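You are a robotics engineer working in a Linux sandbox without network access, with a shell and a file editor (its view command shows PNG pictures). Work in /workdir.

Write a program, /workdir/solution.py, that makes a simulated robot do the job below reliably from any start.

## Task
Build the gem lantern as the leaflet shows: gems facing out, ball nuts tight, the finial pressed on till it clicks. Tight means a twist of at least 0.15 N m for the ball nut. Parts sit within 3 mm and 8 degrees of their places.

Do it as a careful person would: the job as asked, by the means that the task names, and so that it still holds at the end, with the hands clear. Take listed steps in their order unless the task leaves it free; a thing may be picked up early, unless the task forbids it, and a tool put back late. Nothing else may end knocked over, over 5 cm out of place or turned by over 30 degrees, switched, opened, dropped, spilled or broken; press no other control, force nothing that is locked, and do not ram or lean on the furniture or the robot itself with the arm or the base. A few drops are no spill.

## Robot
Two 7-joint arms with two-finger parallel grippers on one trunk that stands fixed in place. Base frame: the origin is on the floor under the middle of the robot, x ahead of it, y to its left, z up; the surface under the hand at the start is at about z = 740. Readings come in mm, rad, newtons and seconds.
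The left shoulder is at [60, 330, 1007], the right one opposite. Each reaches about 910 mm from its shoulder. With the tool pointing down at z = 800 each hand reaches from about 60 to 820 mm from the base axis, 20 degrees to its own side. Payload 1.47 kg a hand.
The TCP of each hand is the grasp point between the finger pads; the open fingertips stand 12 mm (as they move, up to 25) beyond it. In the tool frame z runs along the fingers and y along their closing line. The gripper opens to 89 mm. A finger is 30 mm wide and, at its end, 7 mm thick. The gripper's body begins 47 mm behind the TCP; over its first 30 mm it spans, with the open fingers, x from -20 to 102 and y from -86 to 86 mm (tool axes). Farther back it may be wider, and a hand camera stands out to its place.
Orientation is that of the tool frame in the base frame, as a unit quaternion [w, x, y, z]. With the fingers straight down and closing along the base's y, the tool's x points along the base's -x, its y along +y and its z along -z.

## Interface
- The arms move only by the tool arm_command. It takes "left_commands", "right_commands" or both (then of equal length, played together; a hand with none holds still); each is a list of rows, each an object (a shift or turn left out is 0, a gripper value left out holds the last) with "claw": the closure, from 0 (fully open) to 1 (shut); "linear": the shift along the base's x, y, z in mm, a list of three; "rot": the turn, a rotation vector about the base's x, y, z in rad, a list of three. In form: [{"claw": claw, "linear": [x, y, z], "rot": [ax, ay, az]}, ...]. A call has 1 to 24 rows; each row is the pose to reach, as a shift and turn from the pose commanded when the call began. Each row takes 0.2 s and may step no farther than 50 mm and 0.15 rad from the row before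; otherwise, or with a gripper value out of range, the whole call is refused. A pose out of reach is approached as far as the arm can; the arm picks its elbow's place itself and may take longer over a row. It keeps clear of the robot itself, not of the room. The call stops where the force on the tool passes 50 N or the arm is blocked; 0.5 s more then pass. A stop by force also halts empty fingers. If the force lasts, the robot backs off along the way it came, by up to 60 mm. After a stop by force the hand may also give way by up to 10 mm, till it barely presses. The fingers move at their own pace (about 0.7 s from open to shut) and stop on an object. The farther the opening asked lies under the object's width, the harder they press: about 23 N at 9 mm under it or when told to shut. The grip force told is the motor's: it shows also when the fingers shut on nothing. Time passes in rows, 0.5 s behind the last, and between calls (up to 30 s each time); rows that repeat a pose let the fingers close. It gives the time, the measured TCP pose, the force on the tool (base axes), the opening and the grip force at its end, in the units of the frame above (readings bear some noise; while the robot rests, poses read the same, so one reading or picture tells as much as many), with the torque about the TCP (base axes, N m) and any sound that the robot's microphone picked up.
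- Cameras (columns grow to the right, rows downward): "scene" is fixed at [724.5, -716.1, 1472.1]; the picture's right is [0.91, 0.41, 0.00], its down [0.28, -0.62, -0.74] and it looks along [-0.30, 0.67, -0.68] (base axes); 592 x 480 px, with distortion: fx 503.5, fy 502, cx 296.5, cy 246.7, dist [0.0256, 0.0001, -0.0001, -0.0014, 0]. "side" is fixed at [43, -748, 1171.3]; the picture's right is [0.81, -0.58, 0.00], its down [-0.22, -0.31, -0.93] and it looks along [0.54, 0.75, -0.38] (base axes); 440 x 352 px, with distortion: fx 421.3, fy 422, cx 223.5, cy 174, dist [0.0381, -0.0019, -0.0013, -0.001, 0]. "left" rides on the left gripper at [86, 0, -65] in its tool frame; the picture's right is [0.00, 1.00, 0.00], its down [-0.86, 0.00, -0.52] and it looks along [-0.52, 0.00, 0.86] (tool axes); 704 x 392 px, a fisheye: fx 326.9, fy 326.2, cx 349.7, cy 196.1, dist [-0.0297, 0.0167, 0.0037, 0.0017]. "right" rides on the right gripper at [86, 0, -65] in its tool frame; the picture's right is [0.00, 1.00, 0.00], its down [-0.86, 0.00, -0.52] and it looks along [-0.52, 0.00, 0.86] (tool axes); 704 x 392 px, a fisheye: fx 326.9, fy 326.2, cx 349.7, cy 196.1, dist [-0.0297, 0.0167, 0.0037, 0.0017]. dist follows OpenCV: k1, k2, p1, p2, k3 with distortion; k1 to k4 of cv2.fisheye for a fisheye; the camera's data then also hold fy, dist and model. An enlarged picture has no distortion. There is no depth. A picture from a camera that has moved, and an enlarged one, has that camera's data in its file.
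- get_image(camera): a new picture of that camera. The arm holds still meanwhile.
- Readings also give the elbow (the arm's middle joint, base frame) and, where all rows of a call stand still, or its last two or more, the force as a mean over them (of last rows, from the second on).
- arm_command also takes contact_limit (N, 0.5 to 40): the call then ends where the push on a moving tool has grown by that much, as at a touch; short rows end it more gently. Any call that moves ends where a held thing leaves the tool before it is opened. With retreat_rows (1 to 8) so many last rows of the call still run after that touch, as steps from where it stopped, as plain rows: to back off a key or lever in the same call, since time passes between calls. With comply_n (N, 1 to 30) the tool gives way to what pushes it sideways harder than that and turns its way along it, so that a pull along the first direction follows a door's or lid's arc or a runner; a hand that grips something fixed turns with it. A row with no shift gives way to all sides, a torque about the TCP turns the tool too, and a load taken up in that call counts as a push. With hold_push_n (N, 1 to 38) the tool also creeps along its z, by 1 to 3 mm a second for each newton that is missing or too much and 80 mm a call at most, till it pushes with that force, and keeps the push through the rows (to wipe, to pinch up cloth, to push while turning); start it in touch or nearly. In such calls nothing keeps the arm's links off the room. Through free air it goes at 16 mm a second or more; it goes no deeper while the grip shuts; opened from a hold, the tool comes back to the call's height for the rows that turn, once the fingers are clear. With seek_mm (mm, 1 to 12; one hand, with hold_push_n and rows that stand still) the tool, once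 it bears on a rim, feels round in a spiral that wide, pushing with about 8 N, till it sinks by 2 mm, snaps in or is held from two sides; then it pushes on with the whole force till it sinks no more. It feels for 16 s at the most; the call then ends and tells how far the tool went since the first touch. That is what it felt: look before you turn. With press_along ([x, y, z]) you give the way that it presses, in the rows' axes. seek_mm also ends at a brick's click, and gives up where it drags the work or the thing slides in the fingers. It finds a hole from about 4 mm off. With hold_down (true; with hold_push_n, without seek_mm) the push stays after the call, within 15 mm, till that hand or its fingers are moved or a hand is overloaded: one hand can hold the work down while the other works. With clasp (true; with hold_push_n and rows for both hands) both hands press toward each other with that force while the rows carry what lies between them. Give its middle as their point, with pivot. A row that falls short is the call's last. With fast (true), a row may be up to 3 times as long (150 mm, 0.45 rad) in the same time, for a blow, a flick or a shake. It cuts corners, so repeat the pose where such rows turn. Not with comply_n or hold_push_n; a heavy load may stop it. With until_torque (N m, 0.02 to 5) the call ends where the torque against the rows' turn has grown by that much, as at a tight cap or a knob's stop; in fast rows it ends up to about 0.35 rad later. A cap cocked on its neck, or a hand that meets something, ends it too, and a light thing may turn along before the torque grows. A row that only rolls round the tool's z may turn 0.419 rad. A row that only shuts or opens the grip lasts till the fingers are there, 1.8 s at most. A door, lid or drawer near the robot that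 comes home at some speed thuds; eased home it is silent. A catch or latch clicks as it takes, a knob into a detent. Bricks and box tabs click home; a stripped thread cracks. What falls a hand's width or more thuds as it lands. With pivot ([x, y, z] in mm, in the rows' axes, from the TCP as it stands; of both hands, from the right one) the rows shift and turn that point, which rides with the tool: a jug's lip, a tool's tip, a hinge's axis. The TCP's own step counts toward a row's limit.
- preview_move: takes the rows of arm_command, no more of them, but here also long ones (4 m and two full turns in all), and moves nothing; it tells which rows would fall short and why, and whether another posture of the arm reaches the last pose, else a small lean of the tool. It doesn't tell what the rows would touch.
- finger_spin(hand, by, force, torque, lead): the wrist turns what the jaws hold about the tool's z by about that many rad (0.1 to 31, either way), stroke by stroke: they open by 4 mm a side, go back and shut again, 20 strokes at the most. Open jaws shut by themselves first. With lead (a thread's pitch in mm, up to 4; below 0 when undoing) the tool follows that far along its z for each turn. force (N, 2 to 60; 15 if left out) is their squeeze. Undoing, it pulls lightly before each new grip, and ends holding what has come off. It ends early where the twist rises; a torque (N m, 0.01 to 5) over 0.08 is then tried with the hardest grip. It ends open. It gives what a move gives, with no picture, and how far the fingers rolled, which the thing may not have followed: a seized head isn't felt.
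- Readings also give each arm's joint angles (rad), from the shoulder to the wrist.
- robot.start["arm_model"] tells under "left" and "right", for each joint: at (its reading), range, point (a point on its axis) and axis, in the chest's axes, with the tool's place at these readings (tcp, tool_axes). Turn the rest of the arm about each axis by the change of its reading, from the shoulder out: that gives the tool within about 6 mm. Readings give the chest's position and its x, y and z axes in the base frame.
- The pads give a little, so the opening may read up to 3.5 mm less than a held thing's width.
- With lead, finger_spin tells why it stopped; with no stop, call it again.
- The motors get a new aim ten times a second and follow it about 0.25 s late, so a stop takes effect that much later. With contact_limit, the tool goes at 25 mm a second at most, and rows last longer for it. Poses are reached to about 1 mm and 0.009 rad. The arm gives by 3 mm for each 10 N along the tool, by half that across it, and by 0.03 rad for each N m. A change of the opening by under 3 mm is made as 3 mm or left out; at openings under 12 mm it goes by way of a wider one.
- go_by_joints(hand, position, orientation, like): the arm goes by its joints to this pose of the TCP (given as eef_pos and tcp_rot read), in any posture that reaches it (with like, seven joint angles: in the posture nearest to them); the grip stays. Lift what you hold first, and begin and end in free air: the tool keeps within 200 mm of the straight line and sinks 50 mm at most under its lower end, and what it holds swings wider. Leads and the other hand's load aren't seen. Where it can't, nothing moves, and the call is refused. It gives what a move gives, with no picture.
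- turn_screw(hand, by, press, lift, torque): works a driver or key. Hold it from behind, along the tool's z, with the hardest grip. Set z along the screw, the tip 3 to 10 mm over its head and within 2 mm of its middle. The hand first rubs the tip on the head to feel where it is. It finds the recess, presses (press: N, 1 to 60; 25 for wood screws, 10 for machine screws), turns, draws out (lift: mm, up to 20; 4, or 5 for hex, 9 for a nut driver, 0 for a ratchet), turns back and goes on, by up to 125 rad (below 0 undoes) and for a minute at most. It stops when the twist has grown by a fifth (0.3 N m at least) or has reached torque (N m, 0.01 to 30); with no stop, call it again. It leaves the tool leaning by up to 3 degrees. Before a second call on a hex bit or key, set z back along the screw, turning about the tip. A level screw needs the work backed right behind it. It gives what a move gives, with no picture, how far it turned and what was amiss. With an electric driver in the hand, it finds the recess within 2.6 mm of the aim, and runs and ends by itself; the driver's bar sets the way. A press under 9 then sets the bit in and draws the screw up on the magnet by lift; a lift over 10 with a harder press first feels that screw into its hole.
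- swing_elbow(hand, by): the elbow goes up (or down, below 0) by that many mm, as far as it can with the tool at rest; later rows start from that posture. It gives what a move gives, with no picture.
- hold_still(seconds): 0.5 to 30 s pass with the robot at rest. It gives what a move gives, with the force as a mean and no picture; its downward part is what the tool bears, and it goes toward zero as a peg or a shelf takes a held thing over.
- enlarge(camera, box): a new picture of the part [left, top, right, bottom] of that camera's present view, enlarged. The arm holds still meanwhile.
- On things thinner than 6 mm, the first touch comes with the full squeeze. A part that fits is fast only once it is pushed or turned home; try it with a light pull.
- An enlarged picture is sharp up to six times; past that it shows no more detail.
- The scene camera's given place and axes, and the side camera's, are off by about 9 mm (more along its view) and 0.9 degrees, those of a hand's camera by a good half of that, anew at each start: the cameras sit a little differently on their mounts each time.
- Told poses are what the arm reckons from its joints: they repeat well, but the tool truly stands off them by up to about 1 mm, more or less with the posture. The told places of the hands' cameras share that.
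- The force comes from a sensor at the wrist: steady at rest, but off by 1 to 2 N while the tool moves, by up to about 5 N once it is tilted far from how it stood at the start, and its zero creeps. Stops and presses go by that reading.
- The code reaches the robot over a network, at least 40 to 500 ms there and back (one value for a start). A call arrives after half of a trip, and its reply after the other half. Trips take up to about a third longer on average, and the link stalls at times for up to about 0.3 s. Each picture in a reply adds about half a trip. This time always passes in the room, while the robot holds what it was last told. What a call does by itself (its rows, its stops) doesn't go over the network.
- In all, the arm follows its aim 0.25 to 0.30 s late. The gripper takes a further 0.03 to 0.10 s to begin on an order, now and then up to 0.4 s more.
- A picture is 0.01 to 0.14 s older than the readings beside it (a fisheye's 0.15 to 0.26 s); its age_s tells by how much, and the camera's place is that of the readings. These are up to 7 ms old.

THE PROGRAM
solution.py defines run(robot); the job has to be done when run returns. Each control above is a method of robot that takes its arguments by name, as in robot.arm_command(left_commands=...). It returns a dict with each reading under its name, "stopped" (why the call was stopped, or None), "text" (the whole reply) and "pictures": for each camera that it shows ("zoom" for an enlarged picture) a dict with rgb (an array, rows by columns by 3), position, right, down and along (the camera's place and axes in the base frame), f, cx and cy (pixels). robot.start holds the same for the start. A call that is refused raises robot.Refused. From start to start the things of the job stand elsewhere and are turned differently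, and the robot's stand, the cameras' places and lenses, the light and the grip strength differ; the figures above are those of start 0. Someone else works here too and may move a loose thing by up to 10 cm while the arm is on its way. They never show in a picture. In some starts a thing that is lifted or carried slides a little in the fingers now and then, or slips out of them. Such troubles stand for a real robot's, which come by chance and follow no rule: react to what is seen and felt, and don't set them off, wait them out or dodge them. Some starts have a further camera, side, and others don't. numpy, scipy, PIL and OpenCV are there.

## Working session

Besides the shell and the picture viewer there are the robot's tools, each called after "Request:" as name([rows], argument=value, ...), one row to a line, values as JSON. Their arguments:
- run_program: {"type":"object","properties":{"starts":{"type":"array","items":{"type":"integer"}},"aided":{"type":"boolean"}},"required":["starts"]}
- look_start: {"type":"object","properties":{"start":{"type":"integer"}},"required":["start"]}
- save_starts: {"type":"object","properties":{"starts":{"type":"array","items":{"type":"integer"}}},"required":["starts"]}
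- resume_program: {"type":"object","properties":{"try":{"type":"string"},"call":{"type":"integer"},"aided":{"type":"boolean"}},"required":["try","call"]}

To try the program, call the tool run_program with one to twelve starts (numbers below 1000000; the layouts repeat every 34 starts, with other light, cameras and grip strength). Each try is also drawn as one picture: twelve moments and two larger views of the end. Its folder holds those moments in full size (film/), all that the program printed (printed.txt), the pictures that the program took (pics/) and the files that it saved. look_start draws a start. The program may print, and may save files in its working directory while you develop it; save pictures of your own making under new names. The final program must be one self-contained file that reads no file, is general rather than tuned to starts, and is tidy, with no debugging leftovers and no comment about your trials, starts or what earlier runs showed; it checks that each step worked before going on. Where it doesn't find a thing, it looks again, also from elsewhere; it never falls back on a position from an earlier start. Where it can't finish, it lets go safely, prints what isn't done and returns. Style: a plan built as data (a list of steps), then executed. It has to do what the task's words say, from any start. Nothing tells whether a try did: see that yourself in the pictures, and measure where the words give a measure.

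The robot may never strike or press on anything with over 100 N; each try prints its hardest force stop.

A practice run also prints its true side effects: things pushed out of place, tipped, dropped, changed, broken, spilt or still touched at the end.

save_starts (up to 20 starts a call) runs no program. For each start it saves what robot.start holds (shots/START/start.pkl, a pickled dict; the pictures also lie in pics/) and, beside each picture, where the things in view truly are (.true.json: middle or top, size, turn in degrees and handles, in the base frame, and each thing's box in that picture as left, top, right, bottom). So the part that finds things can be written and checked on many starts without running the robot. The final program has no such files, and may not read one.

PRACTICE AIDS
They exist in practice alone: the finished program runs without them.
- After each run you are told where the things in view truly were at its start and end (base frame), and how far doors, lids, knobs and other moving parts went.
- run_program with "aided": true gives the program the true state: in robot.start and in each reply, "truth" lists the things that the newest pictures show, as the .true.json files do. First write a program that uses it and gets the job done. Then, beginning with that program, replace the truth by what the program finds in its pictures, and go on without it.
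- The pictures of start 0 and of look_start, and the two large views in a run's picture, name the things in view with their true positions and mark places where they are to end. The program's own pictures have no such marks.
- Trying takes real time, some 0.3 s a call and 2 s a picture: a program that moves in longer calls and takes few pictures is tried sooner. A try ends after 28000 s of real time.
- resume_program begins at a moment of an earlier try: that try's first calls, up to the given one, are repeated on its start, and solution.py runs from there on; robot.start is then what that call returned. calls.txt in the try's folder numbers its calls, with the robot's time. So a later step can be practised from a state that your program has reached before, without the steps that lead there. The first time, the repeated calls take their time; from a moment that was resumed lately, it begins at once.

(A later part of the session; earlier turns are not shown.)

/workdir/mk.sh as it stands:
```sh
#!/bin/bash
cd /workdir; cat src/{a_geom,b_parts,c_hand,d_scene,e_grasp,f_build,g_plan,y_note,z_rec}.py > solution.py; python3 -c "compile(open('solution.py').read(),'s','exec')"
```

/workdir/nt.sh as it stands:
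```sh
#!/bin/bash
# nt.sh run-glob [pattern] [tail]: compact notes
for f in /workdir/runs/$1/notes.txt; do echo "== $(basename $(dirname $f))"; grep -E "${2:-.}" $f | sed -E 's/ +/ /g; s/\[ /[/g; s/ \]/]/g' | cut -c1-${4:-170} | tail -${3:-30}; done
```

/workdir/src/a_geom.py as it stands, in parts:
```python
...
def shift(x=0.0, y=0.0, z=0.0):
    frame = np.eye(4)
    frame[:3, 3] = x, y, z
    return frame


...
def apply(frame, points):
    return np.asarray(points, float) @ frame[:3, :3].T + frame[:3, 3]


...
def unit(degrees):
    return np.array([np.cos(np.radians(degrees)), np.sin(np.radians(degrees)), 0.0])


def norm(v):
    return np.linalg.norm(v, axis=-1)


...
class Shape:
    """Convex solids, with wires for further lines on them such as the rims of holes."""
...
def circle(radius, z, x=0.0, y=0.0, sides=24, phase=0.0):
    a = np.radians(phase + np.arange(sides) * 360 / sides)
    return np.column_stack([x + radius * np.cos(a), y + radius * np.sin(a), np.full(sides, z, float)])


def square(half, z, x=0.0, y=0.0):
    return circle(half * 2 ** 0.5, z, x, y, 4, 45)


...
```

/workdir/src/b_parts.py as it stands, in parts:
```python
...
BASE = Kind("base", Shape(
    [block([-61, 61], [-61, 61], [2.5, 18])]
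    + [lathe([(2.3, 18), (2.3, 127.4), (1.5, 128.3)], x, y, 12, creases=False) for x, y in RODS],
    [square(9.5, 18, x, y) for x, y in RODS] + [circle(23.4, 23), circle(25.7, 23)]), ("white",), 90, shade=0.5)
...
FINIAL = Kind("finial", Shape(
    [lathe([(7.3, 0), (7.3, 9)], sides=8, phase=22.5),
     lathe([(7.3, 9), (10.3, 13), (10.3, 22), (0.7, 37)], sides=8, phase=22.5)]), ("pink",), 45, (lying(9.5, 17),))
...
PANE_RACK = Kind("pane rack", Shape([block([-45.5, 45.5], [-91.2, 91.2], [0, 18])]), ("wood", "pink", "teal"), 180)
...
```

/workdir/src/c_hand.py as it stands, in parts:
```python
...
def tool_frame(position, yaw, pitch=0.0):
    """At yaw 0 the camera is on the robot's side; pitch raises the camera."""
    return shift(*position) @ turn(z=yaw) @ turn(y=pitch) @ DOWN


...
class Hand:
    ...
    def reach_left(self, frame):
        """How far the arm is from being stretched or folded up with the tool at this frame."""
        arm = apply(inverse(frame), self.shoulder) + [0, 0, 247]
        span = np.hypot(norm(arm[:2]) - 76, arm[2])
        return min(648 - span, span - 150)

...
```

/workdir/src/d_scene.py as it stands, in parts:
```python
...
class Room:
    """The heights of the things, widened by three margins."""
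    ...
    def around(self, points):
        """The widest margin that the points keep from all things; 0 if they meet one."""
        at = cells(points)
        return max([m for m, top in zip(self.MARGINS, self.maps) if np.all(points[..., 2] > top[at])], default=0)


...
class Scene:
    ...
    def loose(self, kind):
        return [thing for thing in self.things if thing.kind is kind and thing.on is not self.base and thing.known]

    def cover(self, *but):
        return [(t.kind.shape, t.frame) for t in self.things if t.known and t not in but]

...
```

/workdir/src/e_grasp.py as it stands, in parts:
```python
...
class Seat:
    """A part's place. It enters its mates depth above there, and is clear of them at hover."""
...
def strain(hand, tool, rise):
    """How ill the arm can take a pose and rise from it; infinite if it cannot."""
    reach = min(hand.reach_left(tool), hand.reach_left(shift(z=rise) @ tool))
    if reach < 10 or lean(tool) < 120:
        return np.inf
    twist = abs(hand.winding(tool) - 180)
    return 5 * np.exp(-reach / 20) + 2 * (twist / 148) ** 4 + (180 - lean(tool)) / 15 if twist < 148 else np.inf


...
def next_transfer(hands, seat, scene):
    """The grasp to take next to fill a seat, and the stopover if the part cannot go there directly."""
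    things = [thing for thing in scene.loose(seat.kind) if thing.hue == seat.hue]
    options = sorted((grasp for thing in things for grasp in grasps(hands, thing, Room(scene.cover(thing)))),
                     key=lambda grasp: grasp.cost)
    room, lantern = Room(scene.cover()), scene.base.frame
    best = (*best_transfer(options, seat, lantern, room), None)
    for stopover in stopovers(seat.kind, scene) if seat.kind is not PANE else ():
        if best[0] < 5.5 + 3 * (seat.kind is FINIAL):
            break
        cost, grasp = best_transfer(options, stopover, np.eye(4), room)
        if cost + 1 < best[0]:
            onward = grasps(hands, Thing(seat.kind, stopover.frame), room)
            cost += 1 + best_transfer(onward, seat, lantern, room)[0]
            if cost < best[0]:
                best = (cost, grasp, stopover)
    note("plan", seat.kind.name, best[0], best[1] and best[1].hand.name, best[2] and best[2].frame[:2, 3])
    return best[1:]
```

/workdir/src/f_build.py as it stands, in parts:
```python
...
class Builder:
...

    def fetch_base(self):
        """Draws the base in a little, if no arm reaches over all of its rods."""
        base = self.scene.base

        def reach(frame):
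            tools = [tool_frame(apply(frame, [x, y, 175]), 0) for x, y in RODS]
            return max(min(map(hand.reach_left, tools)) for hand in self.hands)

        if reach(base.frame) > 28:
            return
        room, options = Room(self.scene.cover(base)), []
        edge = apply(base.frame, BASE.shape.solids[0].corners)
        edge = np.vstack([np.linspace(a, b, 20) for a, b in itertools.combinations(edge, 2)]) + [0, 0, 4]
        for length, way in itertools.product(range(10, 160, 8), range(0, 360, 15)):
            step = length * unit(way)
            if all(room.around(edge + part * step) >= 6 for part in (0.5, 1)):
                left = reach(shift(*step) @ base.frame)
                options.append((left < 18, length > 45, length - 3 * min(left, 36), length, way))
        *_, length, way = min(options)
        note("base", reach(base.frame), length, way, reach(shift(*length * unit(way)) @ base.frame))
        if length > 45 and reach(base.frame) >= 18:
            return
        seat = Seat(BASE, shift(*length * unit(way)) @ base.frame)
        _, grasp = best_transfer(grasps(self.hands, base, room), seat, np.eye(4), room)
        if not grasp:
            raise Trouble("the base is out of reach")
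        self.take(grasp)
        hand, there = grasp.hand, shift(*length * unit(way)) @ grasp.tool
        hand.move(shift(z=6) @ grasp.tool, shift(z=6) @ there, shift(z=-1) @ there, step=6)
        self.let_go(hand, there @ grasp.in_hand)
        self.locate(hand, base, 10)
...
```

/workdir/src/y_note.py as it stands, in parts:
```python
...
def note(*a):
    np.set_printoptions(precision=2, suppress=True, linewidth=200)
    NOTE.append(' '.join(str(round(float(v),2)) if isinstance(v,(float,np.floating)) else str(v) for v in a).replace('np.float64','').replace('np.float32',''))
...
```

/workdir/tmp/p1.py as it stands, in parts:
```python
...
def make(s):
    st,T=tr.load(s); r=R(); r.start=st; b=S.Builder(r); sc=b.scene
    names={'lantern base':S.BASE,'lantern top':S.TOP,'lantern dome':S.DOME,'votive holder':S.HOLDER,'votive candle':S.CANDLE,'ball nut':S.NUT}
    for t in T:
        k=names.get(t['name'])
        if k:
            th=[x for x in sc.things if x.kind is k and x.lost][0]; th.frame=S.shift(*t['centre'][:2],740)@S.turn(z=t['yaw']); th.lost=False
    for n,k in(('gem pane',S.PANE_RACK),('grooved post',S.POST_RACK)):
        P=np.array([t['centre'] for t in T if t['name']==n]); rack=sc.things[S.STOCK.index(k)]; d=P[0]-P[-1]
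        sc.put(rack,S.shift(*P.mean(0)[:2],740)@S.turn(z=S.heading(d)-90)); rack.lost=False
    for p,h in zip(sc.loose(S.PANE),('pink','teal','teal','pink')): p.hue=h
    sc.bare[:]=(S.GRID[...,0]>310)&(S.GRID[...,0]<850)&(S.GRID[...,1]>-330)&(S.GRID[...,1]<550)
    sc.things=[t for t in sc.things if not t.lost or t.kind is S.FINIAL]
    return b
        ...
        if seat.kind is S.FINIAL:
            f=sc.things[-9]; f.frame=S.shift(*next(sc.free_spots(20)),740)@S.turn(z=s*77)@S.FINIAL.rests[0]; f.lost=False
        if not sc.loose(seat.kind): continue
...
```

```bash
cd /workdir && python - <<'E'
p='src/f_build.py'; s=open(p).read()
a=s.index("    def fetch_base"); b=s.index("        seat = Seat(BASE")
s=s[:a]+'''    def fetch_base(self):
        """Draws the base in a little, if the arm at the racks does not reach over all of it."""
        base, racks = self.scene.base, self.scene.loose(PANE_RACK)
        hand = min(self.hands, key=lambda hand: norm(hand.shoulder - racks[0].middle))
        stations = np.vstack([square(44, 180), circle(44, 229, sides=4)])

        def reach(step):
            return min(hand.reach_left(tool_frame(point + step, 0)) for point in apply(base.frame, stations))

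        if reach(0) > 25:
            return
        room, options = Room(self.scene.cover(base)), []
        plinth = apply(base.frame, Shape(BASE.shape.solids[:1]).skin) + [0, 0, 4]
        for length, way in itertools.product(range(6, 160, 8), range(0, 360, 10)):
            step = length * unit(way)
            if all(room.around(plinth + part * step) >= 6 for part in (0.5, 1)):
                options.append((reach(step) < 10, length > 46, length - 3 * min(reach(step), 36), length, way))
        *_, length, way = min(options)
        note("base", reach(0), length, way, reach(length * unit(way)))
'''+s[b:]
open(p,'w').write(s)
p='src/e_grasp.py'; s=open(p).read()
s=s.replace("reach = min(hand.reach_left(tool), hand.reach_left(shift(z=rise) @ tool))\n    if reach < 10 or","reach = min(hand.reach_left(tool) - 3, hand.reach_left(shift(z=rise) @ tool))\n    if reach < 7 or")
s=s.replace("if best[0] < 5.5 + 3 * (seat.kind is FINIAL):","if best[0] < 8 + 5 * (seat.kind is FINIAL):").replace("cost + 1 < best","cost + 2 < best").replace("cost += 1 + best_t","cost += 2 + best_t")
open(p,'w').write(s)
E
./mk.sh; cd tmp; sed -i 's/if not t.lost or t.kind is S.FINIAL\]/if not t.lost or t.kind is S.FINIAL]; b.fin=[t for t in sc.things if t.kind is S.FINIAL][0]/; s/f=sc.things\[-9\]/f=b.fin/' p1.py; python p1.py 2 22 29 23
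```

```text
2 29 base -32.62 46 160 11.91 hoR3 caR4 poL4 poL4 poL6 poL4 paL3 paL4 paL5 paL1 toL0 nuL3 nuR4 nuL15> nuL6 doR6 fiL10
22 22 base -35.45 70 110 18.81 hoL2 caL1 poL4 poL6 poL5 poL4 paL3 paL7 PANE!! PANE!! toR1 nuR3 nuR4 nuR6> nuL4 doR4 fiL10
29 26 base -33.03 46 160 11.32 hoR7> hoL1 caL8 poL6 poL4 poL3 poL5 paL4 paL2 paL3 paL5 toL1 nuL6 nuL5 nuR5> nuL3 doL4 fiL10
23 29 base -28.97 46 160 15.01 hoR2 caR2 poL2 poL6 poL2 poL5 paL4 paL4 paL2 paL2 toR1 nuR3 nuR5 nuR10> nuL3 doR4 fiR13> fiL10
```

Request:
run_program(starts=[14,5])

```text
start 14: the program ran to its end; ended at 771 s after 415 calls; force stops 0; side effects: none; picture: runs/017_start14/film.png
truly, at the start (base frame, mm): lantern base middle [502.0, 159.0, 804.0], turned 91.0 degrees; grooved post middle [481.0, 462.0, 802.0], turned -94.0 degrees; gem pane middle [449.0, 346.0, 793.0], turned -93.0 degrees; grooved post middle [532.0, 459.0, 802.0], turned -94.0 degrees; gem pane middle [497.0, 343.0, 793.0], turned -93.0 degrees; grooved post middle [584.0, 455.0, 802.0], turned -94.0 degrees; gem pane middle [593.0, 339.0, 793.0], turned -93.0 degrees; grooved post middle [636.0, 452.0, 802.0], turned -94.0 degrees; gem pane middle [545.0, 341.0, 793.0], turned -93.0 degrees; votive holder middle [374.0, 27.0, 756.0], turned 7.0 degrees; votive candle middle [499.0, -211.0, 779.0], turned 40.0 degrees; lantern top middle [497.0, -50.0, 749.0], turned -140.0 degrees; lantern dome middle [586.0, -234.0, 762.0], turned 165.0 degrees; ball nut middle [475.0, -312.0, 752.0], turned -67.0 degrees; ball nut middle [431.0, -276.0, 752.0], turned 175.0 degrees; ball nut middle [597.0, -307.0, 752.0], turned 172.0 degrees
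truly, at the end (base frame, mm): lantern base middle [502.0, 159.0, 804.0], turned 91.0 degrees; grooved post middle [459.0, 114.0, 804.0], turned -90.0 degrees; gem pane middle [503.0, 204.0, 805.0], turned -179.0 degrees; grooved post middle [457.0, 202.0, 804.0], turned -90.0 degrees; gem pane middle [457.0, 157.0, 805.0], turned -89.0 degrees; grooved post middle [546.0, 203.0, 804.0], turned 1.0 degrees; gem pane middle [503.0, 112.0, 805.0], turned 1.0 degrees; grooved post middle [547.0, 115.0, 804.0], turned -89.0 degrees; gem pane middle [548.0, 158.0, 805.0], turned 91.0 degrees; votive holder middle [503.0, 159.0, 774.0], turned 39.0 degrees; votive candle middle [503.0, 159.0, 801.0], turned 72.0 degrees; lantern top middle [503.0, 159.0, 864.0], turned -89.0 degrees; lantern dome middle [586.0, -234.0, 762.0], turned 165.0 degrees; ball nut middle [475.0, -312.0, 752.0], turned -67.0 degrees; ball nut middle [387.0, -262.0, 752.0], turned 32.0 degrees; ball nut middle [597.0, -307.0, 752.0], turned 172.0 degrees
Not done: fit a nut: the nut is not seen in the fingers.

start 5: the program ran to its end; ended at 1662 s after 652 calls; force stops 0; side effects: none; picture: runs/017_start5/film.png
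truly, at the start (base frame, mm): lantern base middle [422.0, 86.0, 804.0], turned -179.0 degrees; grooved post middle [507.0, 442.0, 802.0], turned -109.0 degrees; gem pane middle [427.0, 267.0, 793.0], turned -88.0 degrees; grooved post middle [556.0, 425.0, 802.0], turned -109.0 degrees; gem pane middle [475.0, 268.0, 793.0], turned -88.0 degrees; grooved post middle [605.0, 407.0, 802.0], turned -109.0 degrees; gem pane middle [571.0, 271.0, 793.0], turned -88.0 degrees; grooved post middle [654.0, 390.0, 802.0], turned -109.0 degrees; gem pane middle [523.0, 270.0, 793.0], turned -88.0 degrees; votive holder middle [621.0, 10.0, 756.0], turned -164.0 degrees; votive candle middle [583.0, -217.0, 779.0], turned 83.0 degrees; lantern top middle [434.0, -53.0, 749.0], turned 178.0 degrees; lantern dome middle [378.0, -349.0, 762.0], turned 43.0 degrees; ball nut middle [456.0, -245.0, 752.0], turned -122.0 degrees; ball nut middle [587.0, -86.0, 752.0], turned -152.0 degrees; ball nut middle [392.0, -188.0, 752.0], turned -160.0 degrees
truly, at the end (base frame, mm): lantern base middle [421.0, 85.0, 804.0], turned 179.0 degrees; grooved post middle [376.0, 41.0, 804.0], turned 178.0 degrees; gem pane middle [420.0, 39.0, 805.0], turned 0.0 degrees; grooved post middle [377.0, 129.0, 804.0], turned -89.0 degrees; gem pane middle [376.0, 86.0, 805.0], turned -91.0 degrees; grooved post middle [466.0, 128.0, 804.0], turned -92.0 degrees; gem pane middle [422.0, 131.0, 805.0], turned 179.0 degrees; grooved post middle [465.0, 40.0, 804.0], turned 179.0 degrees; gem pane middle [467.0, 84.0, 805.0], turned 89.0 degrees; votive holder middle [421.0, 85.0, 774.0], turned 164.0 degrees; votive candle middle [421.0, 86.0, 801.0], turned 112.0 degrees; lantern top middle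 [420.0, 84.0, 863.0], turned -92.0 degrees; lantern dome middle [421.0, 85.0, 887.0], turned 73.0 degrees; ball nut middle [377.0, 129.0, 871.0], turned -126.0 degrees; ball nut middle [464.0, 40.0, 871.0], turned 178.0 degrees; ball nut middle [465.0, 128.0, 871.0], turned -141.0 degrees
Not done: fit a finial: no finial can be taken to its place.
```

```bash
cd /workdir; ./nt.sh 017_start5 'TROUBLE|spin|press|down (nut|dome|top|fin)|lead|finial' 40 330; ./nt.sh 017_start14 '.' 22 150
```

```text
== 017_start5
finial [((0.67), (0.83), [337.0, -56.0], 90)]
TROUBLE 103.7 the holder is no longer where it was
 down top [0. 0.] [-0.02 -0.45 4.48] [-0.7 0. 2.4]
 down top [0.9 0.] [-0.12 -0.25 4.38] [-3.8 0. 2.4]
 down top [0.45 0.78] [0.18 0.65 4.48] [-6.1 0. 3.2]
 down top [-0.45 0.78] [0.08 0.85 4.48] [-4.3 0.1 2.4]
 down top [-0.9 0.] [-0.32 0.85 4.58] [-1.1 0. 2.4]
 down top [-0.45 -0.78] [-0.02 -0.75 -0.52] [-1.8 2.8 2.3]
TROUBLE 783.3 the nut is not seen in the fingers
 down nut [0. 0.] [-0.04 0.55 6.3] [-0.7 0.4 2.6]
spin fingers rolled: 19.548 | strokes: 7 [0.76 0.75 0.7] 34.3 [0.1 -0.2 -0.2]
spin fingers rolled: 15.708 | strokes: 6 [0.96 1.15 0.2] 34.3 [0. -0.1 -0.1]
spin fingers rolled: 2.304 | strokes: 3 | stopped: the twist at the wrist rose to the torque asked for [0.86 0.95 1.] 34.3 [0.3 0.2 -0.2]
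 down nut [0. 0.] [-0.08 -0.7 5.36] [-1.1 -0.8 2.2]
spin fingers rolled: 17.802 | strokes: 7 [0.32 -0.9 3.76] 34.3 [0.3 -0.2 0.]
spin fingers rolled: 15.359 | strokes: 6 [0.52 -0.5 1.56] 34.3 [0.3 -0.2 -0.1]
spin fingers rolled: 4.922 | strokes: 4 | stopped: the twist at the wrist rose to the torque asked for [0.32 -0.7 0.56] 34.3 [0.3 0. -0.2]
 down nut [0. 0.] [0.24 -0.53 5.17] [0.3 -4. 2.4]
spin fingers rolled: 17.104 | strokes: 6 [-0.56 -0.93 2.57] 34.3 [0.2 -0.4 -0.1]
spin fingers rolled: 18.675 | strokes: 7 [-2.16 -0.53 1.77] 34.3 [0.3 -0.5 -0.3]
spin fingers rolled: 2.304 | strokes: 3 | stopped: the twist at the wrist rose to the torque asked for [-1.66 -1.53 1.77] 34.3 [0.1 -0.3 -0.2]
 down nut [0. 0.] [0.89 -0.24 4.96] [2.6 0.7 1.4]
spin fingers rolled: 17.104 | strokes: 6 [0.59 -0.64 4.06] 34.8 [0.3 -0.5 -0.5]
spin fingers rolled: 18.85 | strokes: 7 [1.49 0.46 3.16] 34.8 [0.2 -0.5 -0.3]
spin fingers rolled: 1.868 | strokes: 3 | stopped: the twist at the wrist rose to the torque asked for [1.19 -0.64 2.46] 34.3 [0.1 -0.5 -0.4]
 down dome [0. 0.] [-0.17 -0.24 -0.57] [-0.2 -1. 2.2]
plan finial 9.46 left None
see finial left [337.15 -54.98 749.5] [-0.23 1.32 0.] 0.76
see finial left [337.06 -54.94 749.5] [-0.09 0.04 0.] 0.82
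 down finial [0. 0.] [0.59 0.29 0.84] [0. -0.3 2.4]
press : [[1.0, 0.0, 0.0005], [0.0, 1.0, 0.0], [-0.0005, 0.0, 1.0]] [0.89 0.09 -1.76] [-5. 2.4 24.1]
TROUBLE 1661.9 the left arm stopped short: out of reach
plan finial inf None None
TROUBLE 1661.9 no finial can be taken to its place
plan finial inf None None
TROUBLE 1661.9 no finial can be taken to its place
plan finial inf None None
TROUBLE 1661.9 no finial can be taken to its place
== 017_start14
 align [0.16 -0.06 -0.17 0.11 -0.1 -0.03 -0.27 0.03 -0.1 -0. -0.25 0. 0.64 1.13 -1.73] [0.89 0.81 0.7 0.78] d20
 close [-0.06 -0.44 -0.42 0. 0. -0.02 -0.36 -0.04 -0.29 -0.03 -0.02 0. 0.21 1.95 -2.32] [0.94 0.92 0.93 0.95] d21
 down pane [0. 0.] [-0.07 0.16 -1.11] [-1.8 5.3 3.9]
plan top 0.67 left None
see top left [497.99 -49.76 740.] [1.09 -0.28 0.] 0.7
see top left [497.78 -49.76 740.] [-0.2 -0. 0.] 0.66
 grip 56.0 [0.5 0.5 0.5] 24.5 0.57
 align [-0.3 -0.92 -0.39 0.11 -0.05 -0.14 -0.93 0.13 0.48 0.54 0.09 -0.44 0.51 -0.16 -0.88] [0.84 0.86 0.84 0.83] d22
 close [-0.05 0.36 -0.57 0. 0. -0.03 0.03 0.03 -0.15 0.08 -0.07 0.03 0.41 0.27 -0.93] [0.78 0.88 0.84 0.89] d23
 down top [0. 0.] [0.21 -0.2 0.11] [1.3 0.1 3.]
plan nut 6.48 left None
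see nut left [432.41 -275.67 740.] [1.27 -0.12 0.] 0.98
see nut left [432.68 -275.63 740.] [0.27 0.04 0.] 0.99
 grip 22.8 [0.3 0.8 0.8] 25.5 0.0
TROUBLE 740.8 the left arm stopped short: stopped in row 8 (left hand): the held thing left the tool; the commanded pose is now the measured one
 align [0.03 1.6 -0.68 0.02 -0.09 0.36 -9.49 -0.1 -8.61 -0.01 -12.92 0.3 0.45 0.73 -1.54] [0.52 0.35 0.75 0.76] d24
 align [-0.22 -0.09 -1.02 0.08 -0.1 -0.02 -0.06 -0.09 8.49 -0.01 -7.47 0.93 0.25 0.71 -2.01] [0.33 0.48 0.69 0.73] d25
TROUBLE 757.4 the nut is not seen in the fingers
 align [-0.27 -0.72 -1.32 0.07 -0.01 -0.03 1.79 -0.1 -13.52 -0. -11.91 0.19 0.11 0.43 -2.5] [0.34 0. 0.78 0.75] d26
TROUBLE 764.8 the nut is not seen in the fingers
 align [-0.28 -0.74 -1.36 0.07 -0.01 -0.03 1.86 -0.07 -13.5 -0. -11.9 0.09 0.11 0.39 -2.52] [0.34 0. 0.81 0.74] d27
TROUBLE 770.0 the nut is not seen in the fingers
```

```bash
cd /workdir && ls && wc -l src/* && cat src/a_geom.py src/b_parts.py
```

```text
calls.py
dbg.py
fake.py
mk.sh
mont.py
nt.sh
pics
replay.py
runs
shots
solution.py
src
start0
tmp
tr.py
  305 src/a_geom.py
  106 src/b_parts.py
  198 src/c_hand.py
  218 src/d_scene.py
   58 src/devlib.py
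   37 src/e1.py
   32 src/e2.py
   24 src/e3.py
   22 src/e4.py
   10 src/e5.py
   14 src/e6.py
   12 src/e7.py
   12 src/e8.py
  144 src/e_grasp.py
  342 src/f_build.py
   41 src/g_plan.py
   14 src/y_note.py
   21 src/z_rec.py
 1610 total
"""Builds the gem lantern with two arms, by fitting models of its parts to pictures."""
import functools
import itertools
from dataclasses import dataclass, field

import cv2
import numpy as np
from scipy import ndimage
from scipy.spatial import ConvexHull, cKDTree
from scipy.spatial.transform import Rotation


# ---------------------------------------------------------------- frames (mm, degrees)

def shift(x=0.0, y=0.0, z=0.0):
    frame = np.eye(4)
    frame[:3, 3] = x, y, z
    return frame


def turn(x=0.0, y=0.0, z=0.0):
    frame = np.eye(4)
    frame[:3, :3] = cv2.Rodrigues(np.radians([float(x), float(y), float(z)]))[0]
    return frame


def nudge(v):
    return shift(*v[:3]) @ turn(*v[3:6])


def inverse(frame):
    return np.linalg.inv(frame)


def apply(frame, points):
    return np.asarray(points, float) @ frame[:3, :3].T + frame[:3, 3]


def wrap(angle, period=360.0):
    return (angle + period / 2) % period - period / 2


def heading(v):
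    return float(np.degrees(np.arctan2(v[1], v[0])))


def unit(degrees):
    return np.array([np.cos(np.radians(degrees)), np.sin(np.radians(degrees)), 0.0])


def norm(v):
    return np.linalg.norm(v, axis=-1)


def lean(frame):
    """The angle between a frame's z and the vertical."""
    return float(np.degrees(np.arccos(np.clip(frame[2, 2], -1, 1))))


# ---------------------------------------------------------------- shapes

class Convex:
    """A convex solid: its planes, and its edges with the two faces that meet at each."""

    def __init__(self, points, creases=True):
        points = np.asarray(points, float)
        hull = ConvexHull(points)
        self.corners = points[hull.vertices]
        self.planes = np.unique(np.round(hull.equations, 5), axis=0)
        ends, faces = [], []
        for i, neighbours in enumerate(hull.neighbors):
            for k, j in enumerate(neighbours):
                if j > i and hull.equations[i, :3] @ hull.equations[j, :3] < 0.99999:
                    ends.append(points[np.delete(hull.simplices[i], k)])
                    faces.append(hull.equations[[i, j]])
        self.ends, self.faces = np.array(ends), np.array(faces)
        self.sharp = creases & (np.sum(self.faces[:, 0, :3] * self.faces[:, 1, :3], 1) < 0.5)

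    def edges(self, eye):
        front = self.faces[..., :3] @ eye + self.faces[..., 3] > 0
        return self.ends[(front[:, 0] != front[:, 1]) | (front[:, 0] & self.sharp)]

    def hides(self, points, eye, grow):
        height = points @ self.planes[:, :3].T + self.planes[:, 3] - grow
        slope = (eye - points) @ self.planes[:, :3].T
        at = -height / np.where(np.abs(slope) < 1e-9, 1e-9, slope)
        enter = np.where(slope < 0, at, 0).max(1)
        return np.maximum(enter, 0) < np.where(slope >= 0, at, 1).min(1)


class Shape:
    """Convex solids, with wires for further lines on them such as the rims of holes."""

    def __init__(self, solids, wires=()):
        self.solids = list(solids)
        self.wires = [np.stack([w, np.roll(w, 1, 0)], 1) for w in wires]
        self.corners = np.vstack([s.corners for s in self.solids])
        self.middle = (self.corners.min(0) + self.corners.max(0)) / 2
        self.radius = norm(self.corners - self.middle).max()

    def hides(self, points, eye, grow=-0.05):
        hidden = np.zeros(len(points), bool)
        rays = points - eye
        near = norm(np.cross(rays, self.middle - eye)) < (self.radius + 1) * norm(rays)
        if near.any():
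            hidden[near] = np.any([solid.hides(points[near], eye, grow) for solid in self.solids], 0)
        return hidden

    def outline(self, eye, count=400):
        """Evenly spread points on the lines that show from the eye, and the lines' directions."""
        ends = np.vstack([s.edges(eye) for s in self.solids] + self.wires)
        length = norm(ends[:, 1] - ends[:, 0])
        total = np.cumsum(length)
        at = (np.arange(count) + 0.5) * total[-1] / count
        k = np.searchsorted(total, at)
        along = (ends[k, 1] - ends[k, 0]) / length[k, None]
        points = ends[k, 1] - along * (total[k] - at)[:, None]
        shown = ~self.hides(points, eye)
        return points[shown], along[shown]

    def skin(self):
        """Points all over the solids' surfaces."""
        points = []
        for solid in self.solids:
            axes = [np.linspace(a, b, int((b - a) / 6) + 2) for a, b in zip(solid.corners.min(0), solid.corners.max(0))]
            grid = np.stack(np.meshgrid(*axes), -1).reshape(-1, 3)
            depth = (grid @ solid.planes[:, :3].T + solid.planes[:, 3]).max(1)
            points += [grid[(depth > -5) & (depth < 0.01)], solid.corners]
            points += [np.linspace(a, b, int(norm(b - a) / 5) + 2) for a, b in solid.ends if norm(b - a) > 8]
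        return np.vstack(points)


def circle(radius, z, x=0.0, y=0.0, sides=24, phase=0.0):
    a = np.radians(phase + np.arange(sides) * 360 / sides)
    return np.column_stack([x + radius * np.cos(a), y + radius * np.sin(a), np.full(sides, z, float)])


def square(half, z, x=0.0, y=0.0):
    return circle(half * 2 ** 0.5, z, x, y, 4, 45)


def block(xs, ys, zs, creases=True):
    return Convex(list(itertools.product(xs, ys, zs)), creases)


def lathe(profile, x=0.0, y=0.0, sides=24, phase=0.0, creases=True):
    return Convex(np.vstack([circle(r, z, x, y, sides, phase) for r, z in profile]), creases)


# ---------------------------------------------------------------- pictures

class View:
    """A picture without distortion, and the frame of its camera."""

    def __init__(self, picture, frame, table):
        self.rgb = np.ascontiguousarray(picture["rgb"])
        self.f, self.centre = picture["f"], np.array([picture["cx"], picture["cy"]]) - 0.5
        self.frame = frame
        self.size = np.array(self.rgb.shape[1::-1])
        logs = np.log(cv2.GaussianBlur(self.rgb.astype(np.float32), (0, 0), 1) + 6)
        self.chroma = logs[..., [0, 2]] - logs[..., [1]]
        self.table = table
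        self.cover = []
        self.tensors = {}

    def pixels(self, points):
        """Where points, given in the camera's frame, lie in the picture."""
        return self.centre + self.f * points[..., :2] / np.maximum(points[..., 2:], 1e-3)

    def project(self, points):
        return self.pixels(apply(inverse(self.frame), points))

    def inside(self, pixels, margin=0.0):
        return np.all((pixels >= margin) & (pixels <= self.size - 1 - margin), -1)

    def hues(self, points):
        """The colours at a grid of points, against the table's; not a number outside the picture."""
        at = self.project(points).astype(np.float32)
        return cv2.remap(self.chroma, at[..., 0], at[..., 1], cv2.INTER_LINEAR, borderValue=[np.nan] * 2) - self.table

    def shows(self, points, cover=()):
        shown = self.inside(self.project(points), 5)
        for shape, frame in [*self.cover, *cover]:
            shown &= ~shape.hides(apply(inverse(frame), points), apply(inverse(frame), self.frame[:3, 3]))
        return shown

    def contrast(self, pixels, normals, blur, shade):
        """The step of colour across the normals; shade weighs the step of brightness."""
        if (blur, shade) not in self.tensors:
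            smooth = cv2.GaussianBlur(self.rgb.astype(np.float32), (0, 0), blur) + 6
            level = cv2.GaussianBlur(smooth, (0, 0), 2 * blur + 2)
            slopes = []
            for dx, dy in ((1, 0), (0, 1)):
                slope = cv2.Sobel(smooth, cv2.CV_32F, dx, dy, scale=(blur + 1) * 2.5 / 8) / level
                slopes.append(slope - (1 - shade) * slope.mean(2, keepdims=True))
            gx, gy = slopes
            self.tensors[blur, shade] = np.dstack([(gx * gx).sum(2), (gx * gy).sum(2), (gy * gy).sum(2)])
        at = pixels.astype(np.float32)
        t = cv2.remap(self.tensors[blur, shade], at[..., 0], at[..., 1], cv2.INTER_LINEAR)
        nx, ny = normals[..., 0], normals[..., 1]
        across = t[..., 0] * nx * nx + 2 * t[..., 1] * nx * ny + t[..., 2] * ny * ny
        along = t[..., 0] + t[..., 2] - across
        return np.sqrt(np.maximum(across - 2 * along, 0))


@dataclass
class Sighting:
    """A shape in a view. Parameters give its frame (place) and, if it is fitted too, the camera's."""
    view: View
    shape: Shape
    place: callable
    cover: list = field(default_factory=list)
    camera: callable = None
    shade: float = 0.25
    count: int = 400

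    def to_camera(self, x):
        return inverse(self.camera(x) if self.camera else self.view.frame) @ self.place(x)

    def sample(self, x):
        """The outline's points that nothing covers, their pixels, normals and pixels per mm."""
        frame = self.to_camera(x)
        eye = inverse(frame)[:3, 3]
        points, along = self.shape.outline(eye, self.count)
        for shape, where in self.view.cover + self.cover:
            into = inverse(where) @ self.place(x)
            shown = ~shape.hides(apply(into, points), apply(into, eye), 0.8)
            points, along = points[shown], along[shown]
        seen = apply(frame, points)
        pixels = self.view.pixels(seen)
        tangent = self.view.pixels(apply(frame, points + 0.1 * along)) - pixels
        scale = self.view.f / np.maximum(seen[:, 2], 1)
        keep = self.view.inside(pixels, 5) & (norm(tangent) > 0.015 * scale)
        normals = np.column_stack([tangent[:, 1], -tangent[:, 0]])[keep] / norm(tangent[keep])[:, None]
        return points[keep], pixels[keep], normals, scale[keep]

    def slopes(self, x, points, which):
        """How the points' pixels move with some of the parameters."""
        here = self.view.pixels(apply(self.to_camera(x), points))
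        return np.stack([(self.view.pixels(apply(self.to_camera(x + step), points)) - here) / 0.01
                         for step in 0.01 * np.eye(len(x))[which]], -1)


def search(sightings, x, *ranges):
    """The parameters that put most of the outlines on steps of colour, on a grid around x.

    Each range is (parameter, span, step); the first two have to be shifts.
    """
    which = [k for k, _, _ in ranges]
    axes = [np.arange(-round(span / step), round(span / step) + 1) * step for _, span, step in ranges]
    near, units = np.array(list(itertools.product(*axes[:2]))), np.eye(len(x))[which]
    best = (-1.0, x)
    for rest in itertools.product(*axes[2:]):
        centre = x + np.array(rest) @ units[2:]
        score, count = np.zeros(len(near)), 1
        for sighting in sightings:
            points, pixels, normals, scale = (a[::2] for a in sighting.sample(centre))
            if len(points):
                shifted = pixels + np.einsum("pij,hj->hpi", sighting.slopes(centre, points, which[:2]), near)
                blur = float(np.clip(round(0.5 * ranges[0][2] * scale.mean()), 1, 6))
                step = sighting.view.contrast(shifted, normals, blur, sighting.shade)
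                score += (step / (step + 0.12)).sum(1)
                count += len(points)
        if score.max() / count > best[0]:
            best = (score.max() / count, centre + near[score.argmax()] @ units[:2])
    return best[1]


def fit(sightings, x, spread, reaches=(1.6, 1.0, 0.6, 0.4, 0.4)):
    """Draws the outlines onto the nearest steps of colour; also tells the share that found one.

    spread tells how far each parameter may be off; 0 holds it fixed.
    """
    x, spread = np.array(x, float), np.array(spread, float)
    prior, share, free = x.copy(), 0.0, np.nonzero(spread)[0]
    for reach in reaches:
        normal = np.diag(spread[free] ** -2)
        pull = normal @ (prior - x)[free]
        met, count = 0, 0
        for sighting in sightings:
            points, pixels, normals, scale = sighting.sample(x)
            if not len(points):
                continue
            width = max(reach * scale.mean(), 2.0)
            offsets = np.linspace(-1.5, 1.5, 2 * int(2 * width) + 3) * width
            line = pixels[:, None] + offsets[:, None] * normals[:, None]
            step = sighting.view.contrast(line, normals[:, None], 1.2, sighting.shade)
            left, mid, right = step[:, :-2], step[:, 1:-1], step[:, 2:]
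            worth = (mid > left) * (mid >= right) * mid / (mid + 0.15) * np.exp(-0.5 * (offsets[1:-1] / width) ** 2)
            k = worth.argmax(1)
            a, b, c = (m[np.arange(len(k)), k] for m in (left, mid, right))
            miss = offsets[k + 1] + (offsets[1] - offsets[0]) * 0.5 * (c - a) / np.maximum(2 * b - a - c, 1e-6)
            found = (worth.max(1) > 0) & (b > 0.035)
            miss = np.where(found, miss, 0)
            weight = found * b / (b + 0.1) / (1 + (2 * miss / width) ** 2) / (0.5 * scale) ** 2
            rows = np.einsum("pi,pij->pj", normals, sighting.slopes(x, points, free))
            normal += rows.T @ (rows * weight[:, None])
            pull += rows.T @ (weight * miss)
            met += np.sum(found & (np.abs(miss) < np.maximum(0.45 * scale, 1.2)))
            count += len(points)
        x[free] += np.linalg.solve(normal, pull)
        share = met / max(count, 30)
    return x, share



# ---------------------------------------------------------------- parts

TABLE = 740.0
RODS = [(44, 44), (-44, 44), (-44, -44), (44, -44)]
HUES = {"table": (0, 0), "white": (0.2, 0.07), "gold": (0.35, -0.58), "wood": (0.34, -0.17),
        "pink": (0.8, 0.48), "teal": (-0.35, 0.12)}


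@dataclass(eq=False)
class Kind:
    """A sort of part. Its frame stands at the middle of its foot."""
    name: str
    shape: Shape
    hues: tuple
    period: float = 0.0             # the turn about its z that makes it look the same; 0 if round
    rests: tuple = (np.eye(4),)     # how it may stand or lie on the table
    shade: float = 0.25


@dataclass(eq=False)
class Thing:
    kind: Kind
    frame: np.ndarray
    on: "Thing" = None              # the rack or the base that carries it
    lost: bool = False              # then the frame is only where it was last
    hue: str = None

    @property
    def known(self):
        return not self.lost and (self.on is None or self.on.known)

    @property
    def middle(self):
        return apply(self.frame, self.kind.shape.middle)

    @property
    def corners(self):
        return apply(self.frame, self.kind.shape.corners)


def lying(height, middle):
    return shift(z=height) @ turn(y=90) @ shift(z=-middle)


def post_shape():
    levels = ((0, 2, 9), (98.1, 2, 9), (100, 3.2, 8.2))
    bars = [Convex([(a * u, b * v, z) for z, *sides in levels for u in sides for v in sides])
            for a in (-1, 1) for b in (-1, 1)]
    return Shape([*bars, lathe([(5, 0), (5, 100)], sides=12)], [circle(3.2, 100, sides=12)])


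def pane_shape():
    """The gems stand on the pane's +y face."""
    gem = apply(turn(x=-90), np.vstack([circle(5.1, 1.5, sides=8), circle(3, 4.5, sides=8)]))
    gems = [Convex(gem + [11.3 * i, 0, 47.5 + 12.3 * k], creases=False)
            for i in range(-2, 3) for k in range(-2, 3) if abs(i) + abs(k) <= 2]
    return Shape([block([-38.3, 38.3], [-1.5, 1.5], [0, 95]), *gems])


BASE = Kind("base", Shape(
    [block([-61, 61], [-61, 61], [2.5, 18])]
    + [lathe([(2.3, 18), (2.3, 127.4), (1.5, 128.3)], x, y, 12, creases=False) for x, y in RODS],
    [square(9.5, 18, x, y) for x, y in RODS] + [circle(23.4, 23), circle(25.7, 23)]), ("white",), 90, shade=0.5)
TOP = Kind("top", Shape(
    [block([-57, 57], [-57, 57], [0, 5]), lathe([(28.1, 5), (28.1, 19)])],
    [circle(3.3, 5, x, y, 12) for x, y in RODS] + [circle(23.9, 19)]), ("white",), 90, shade=0.5)
HOLDER = Kind("holder", Shape([lathe([(22, 0), (22, 32)])], [circle(19.3, 32)]), ("gold",))
CANDLE = Kind("candle", Shape(
    [lathe([(18, 0), (18, 56), (16, 58)]), lathe([(2, 58), (4.5, 65), (0.7, 77)], sides=12)]), ("white",), shade=0.5)
POST = Kind("post", post_shape(), ("white",), 90, shade=0.8)
PANE = Kind("pane", pane_shape(), ("pink", "teal"), 360)
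NUT = Kind("nut", Shape(
    [lathe([(7.3, 0), (7.3, 4)], sides=12),
     lathe([(7.3, 4), (11.5, 7.5), (11.5, 18), (8.3, 22.5), (3, 25)], sides=12)]), ("gold",), 30)
DOME = Kind("dome", Shape(
    [lathe([(23.3, 0), (23.3, 6)]), lathe([(27, 6), (28, 14.5), (26, 22.5), (20, 29), (11, 33.5), (3, 35)]),
     lathe([(3, 35), (3, 43), (2, 44)], sides=12)]), ("gold",))
FINIAL = Kind("finial", Shape(
    [lathe([(7.3, 0), (7.3, 9)], sides=8, phase=22.5),
     lathe([(7.3, 9), (10.3, 13), (10.3, 22), (0.7, 37)], sides=8, phase=22.5)]), ("pink",), 45, (lying(9.5, 17),))
POST_RACK = Kind("post rack", Shape([block([-30, 30], [-100, 100], [0, 12])]), ("wood",), 180)
PANE_RACK = Kind("pane rack", Shape([block([-45.5, 45.5], [-91.2, 91.2], [0, 18])]), ("wood", "pink", "teal"), 180)
LEAFLET = Kind("leaflet", Shape([Convex([(x + 0.577 * z, y, z + 5.6) for x in (0, 2) for y in (-210, 210)
                                         for z in (0, 264)])]), ("white",), 360, shade=0.5)
RACKED = {POST_RACK: (POST, [shift(0, y, 12) for y in (-78, -26, 26, 78)]),
          PANE_RACK: (PANE, [shift(0, y, 6) for y in (-72, -24, 24, 72)])}
STOCK = [LEAFLET, POST_RACK, PANE_RACK, TOP, BASE, DOME, HOLDER, CANDLE, FINIAL, NUT, NUT, NUT, NUT]


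@dataclass
class Grip:
    """Where the pads take a part, how far down the fingers may reach, and the way they close."""
    height: float
    floor: float
    width: float
    ways: tuple = tuple(range(0, 360, 15))
    off_middle: float = 0.0


SQUARELY = (0, 90, 180, 270)
GRIPS = {BASE: [Grip(21.5, 19.5, 51.4, SQUARELY)], TOP: [Grip(13, 6.5, 56.2)], HOLDER: [Grip(19, 8, 44)],
         CANDLE: [Grip(43, 31.5, 36)], POST: [Grip(74, 62, 18, SQUARELY)],
         PANE: [Grip(66, 54, 6, (90, 270), 1.5)], NUT: [Grip(13, 3, 22.4)], DOME: [Grip(15, 8, 56)],
         FINIAL: [Grip(17.5, 9, 19, tuple(range(0, 360, 45)))]}
```

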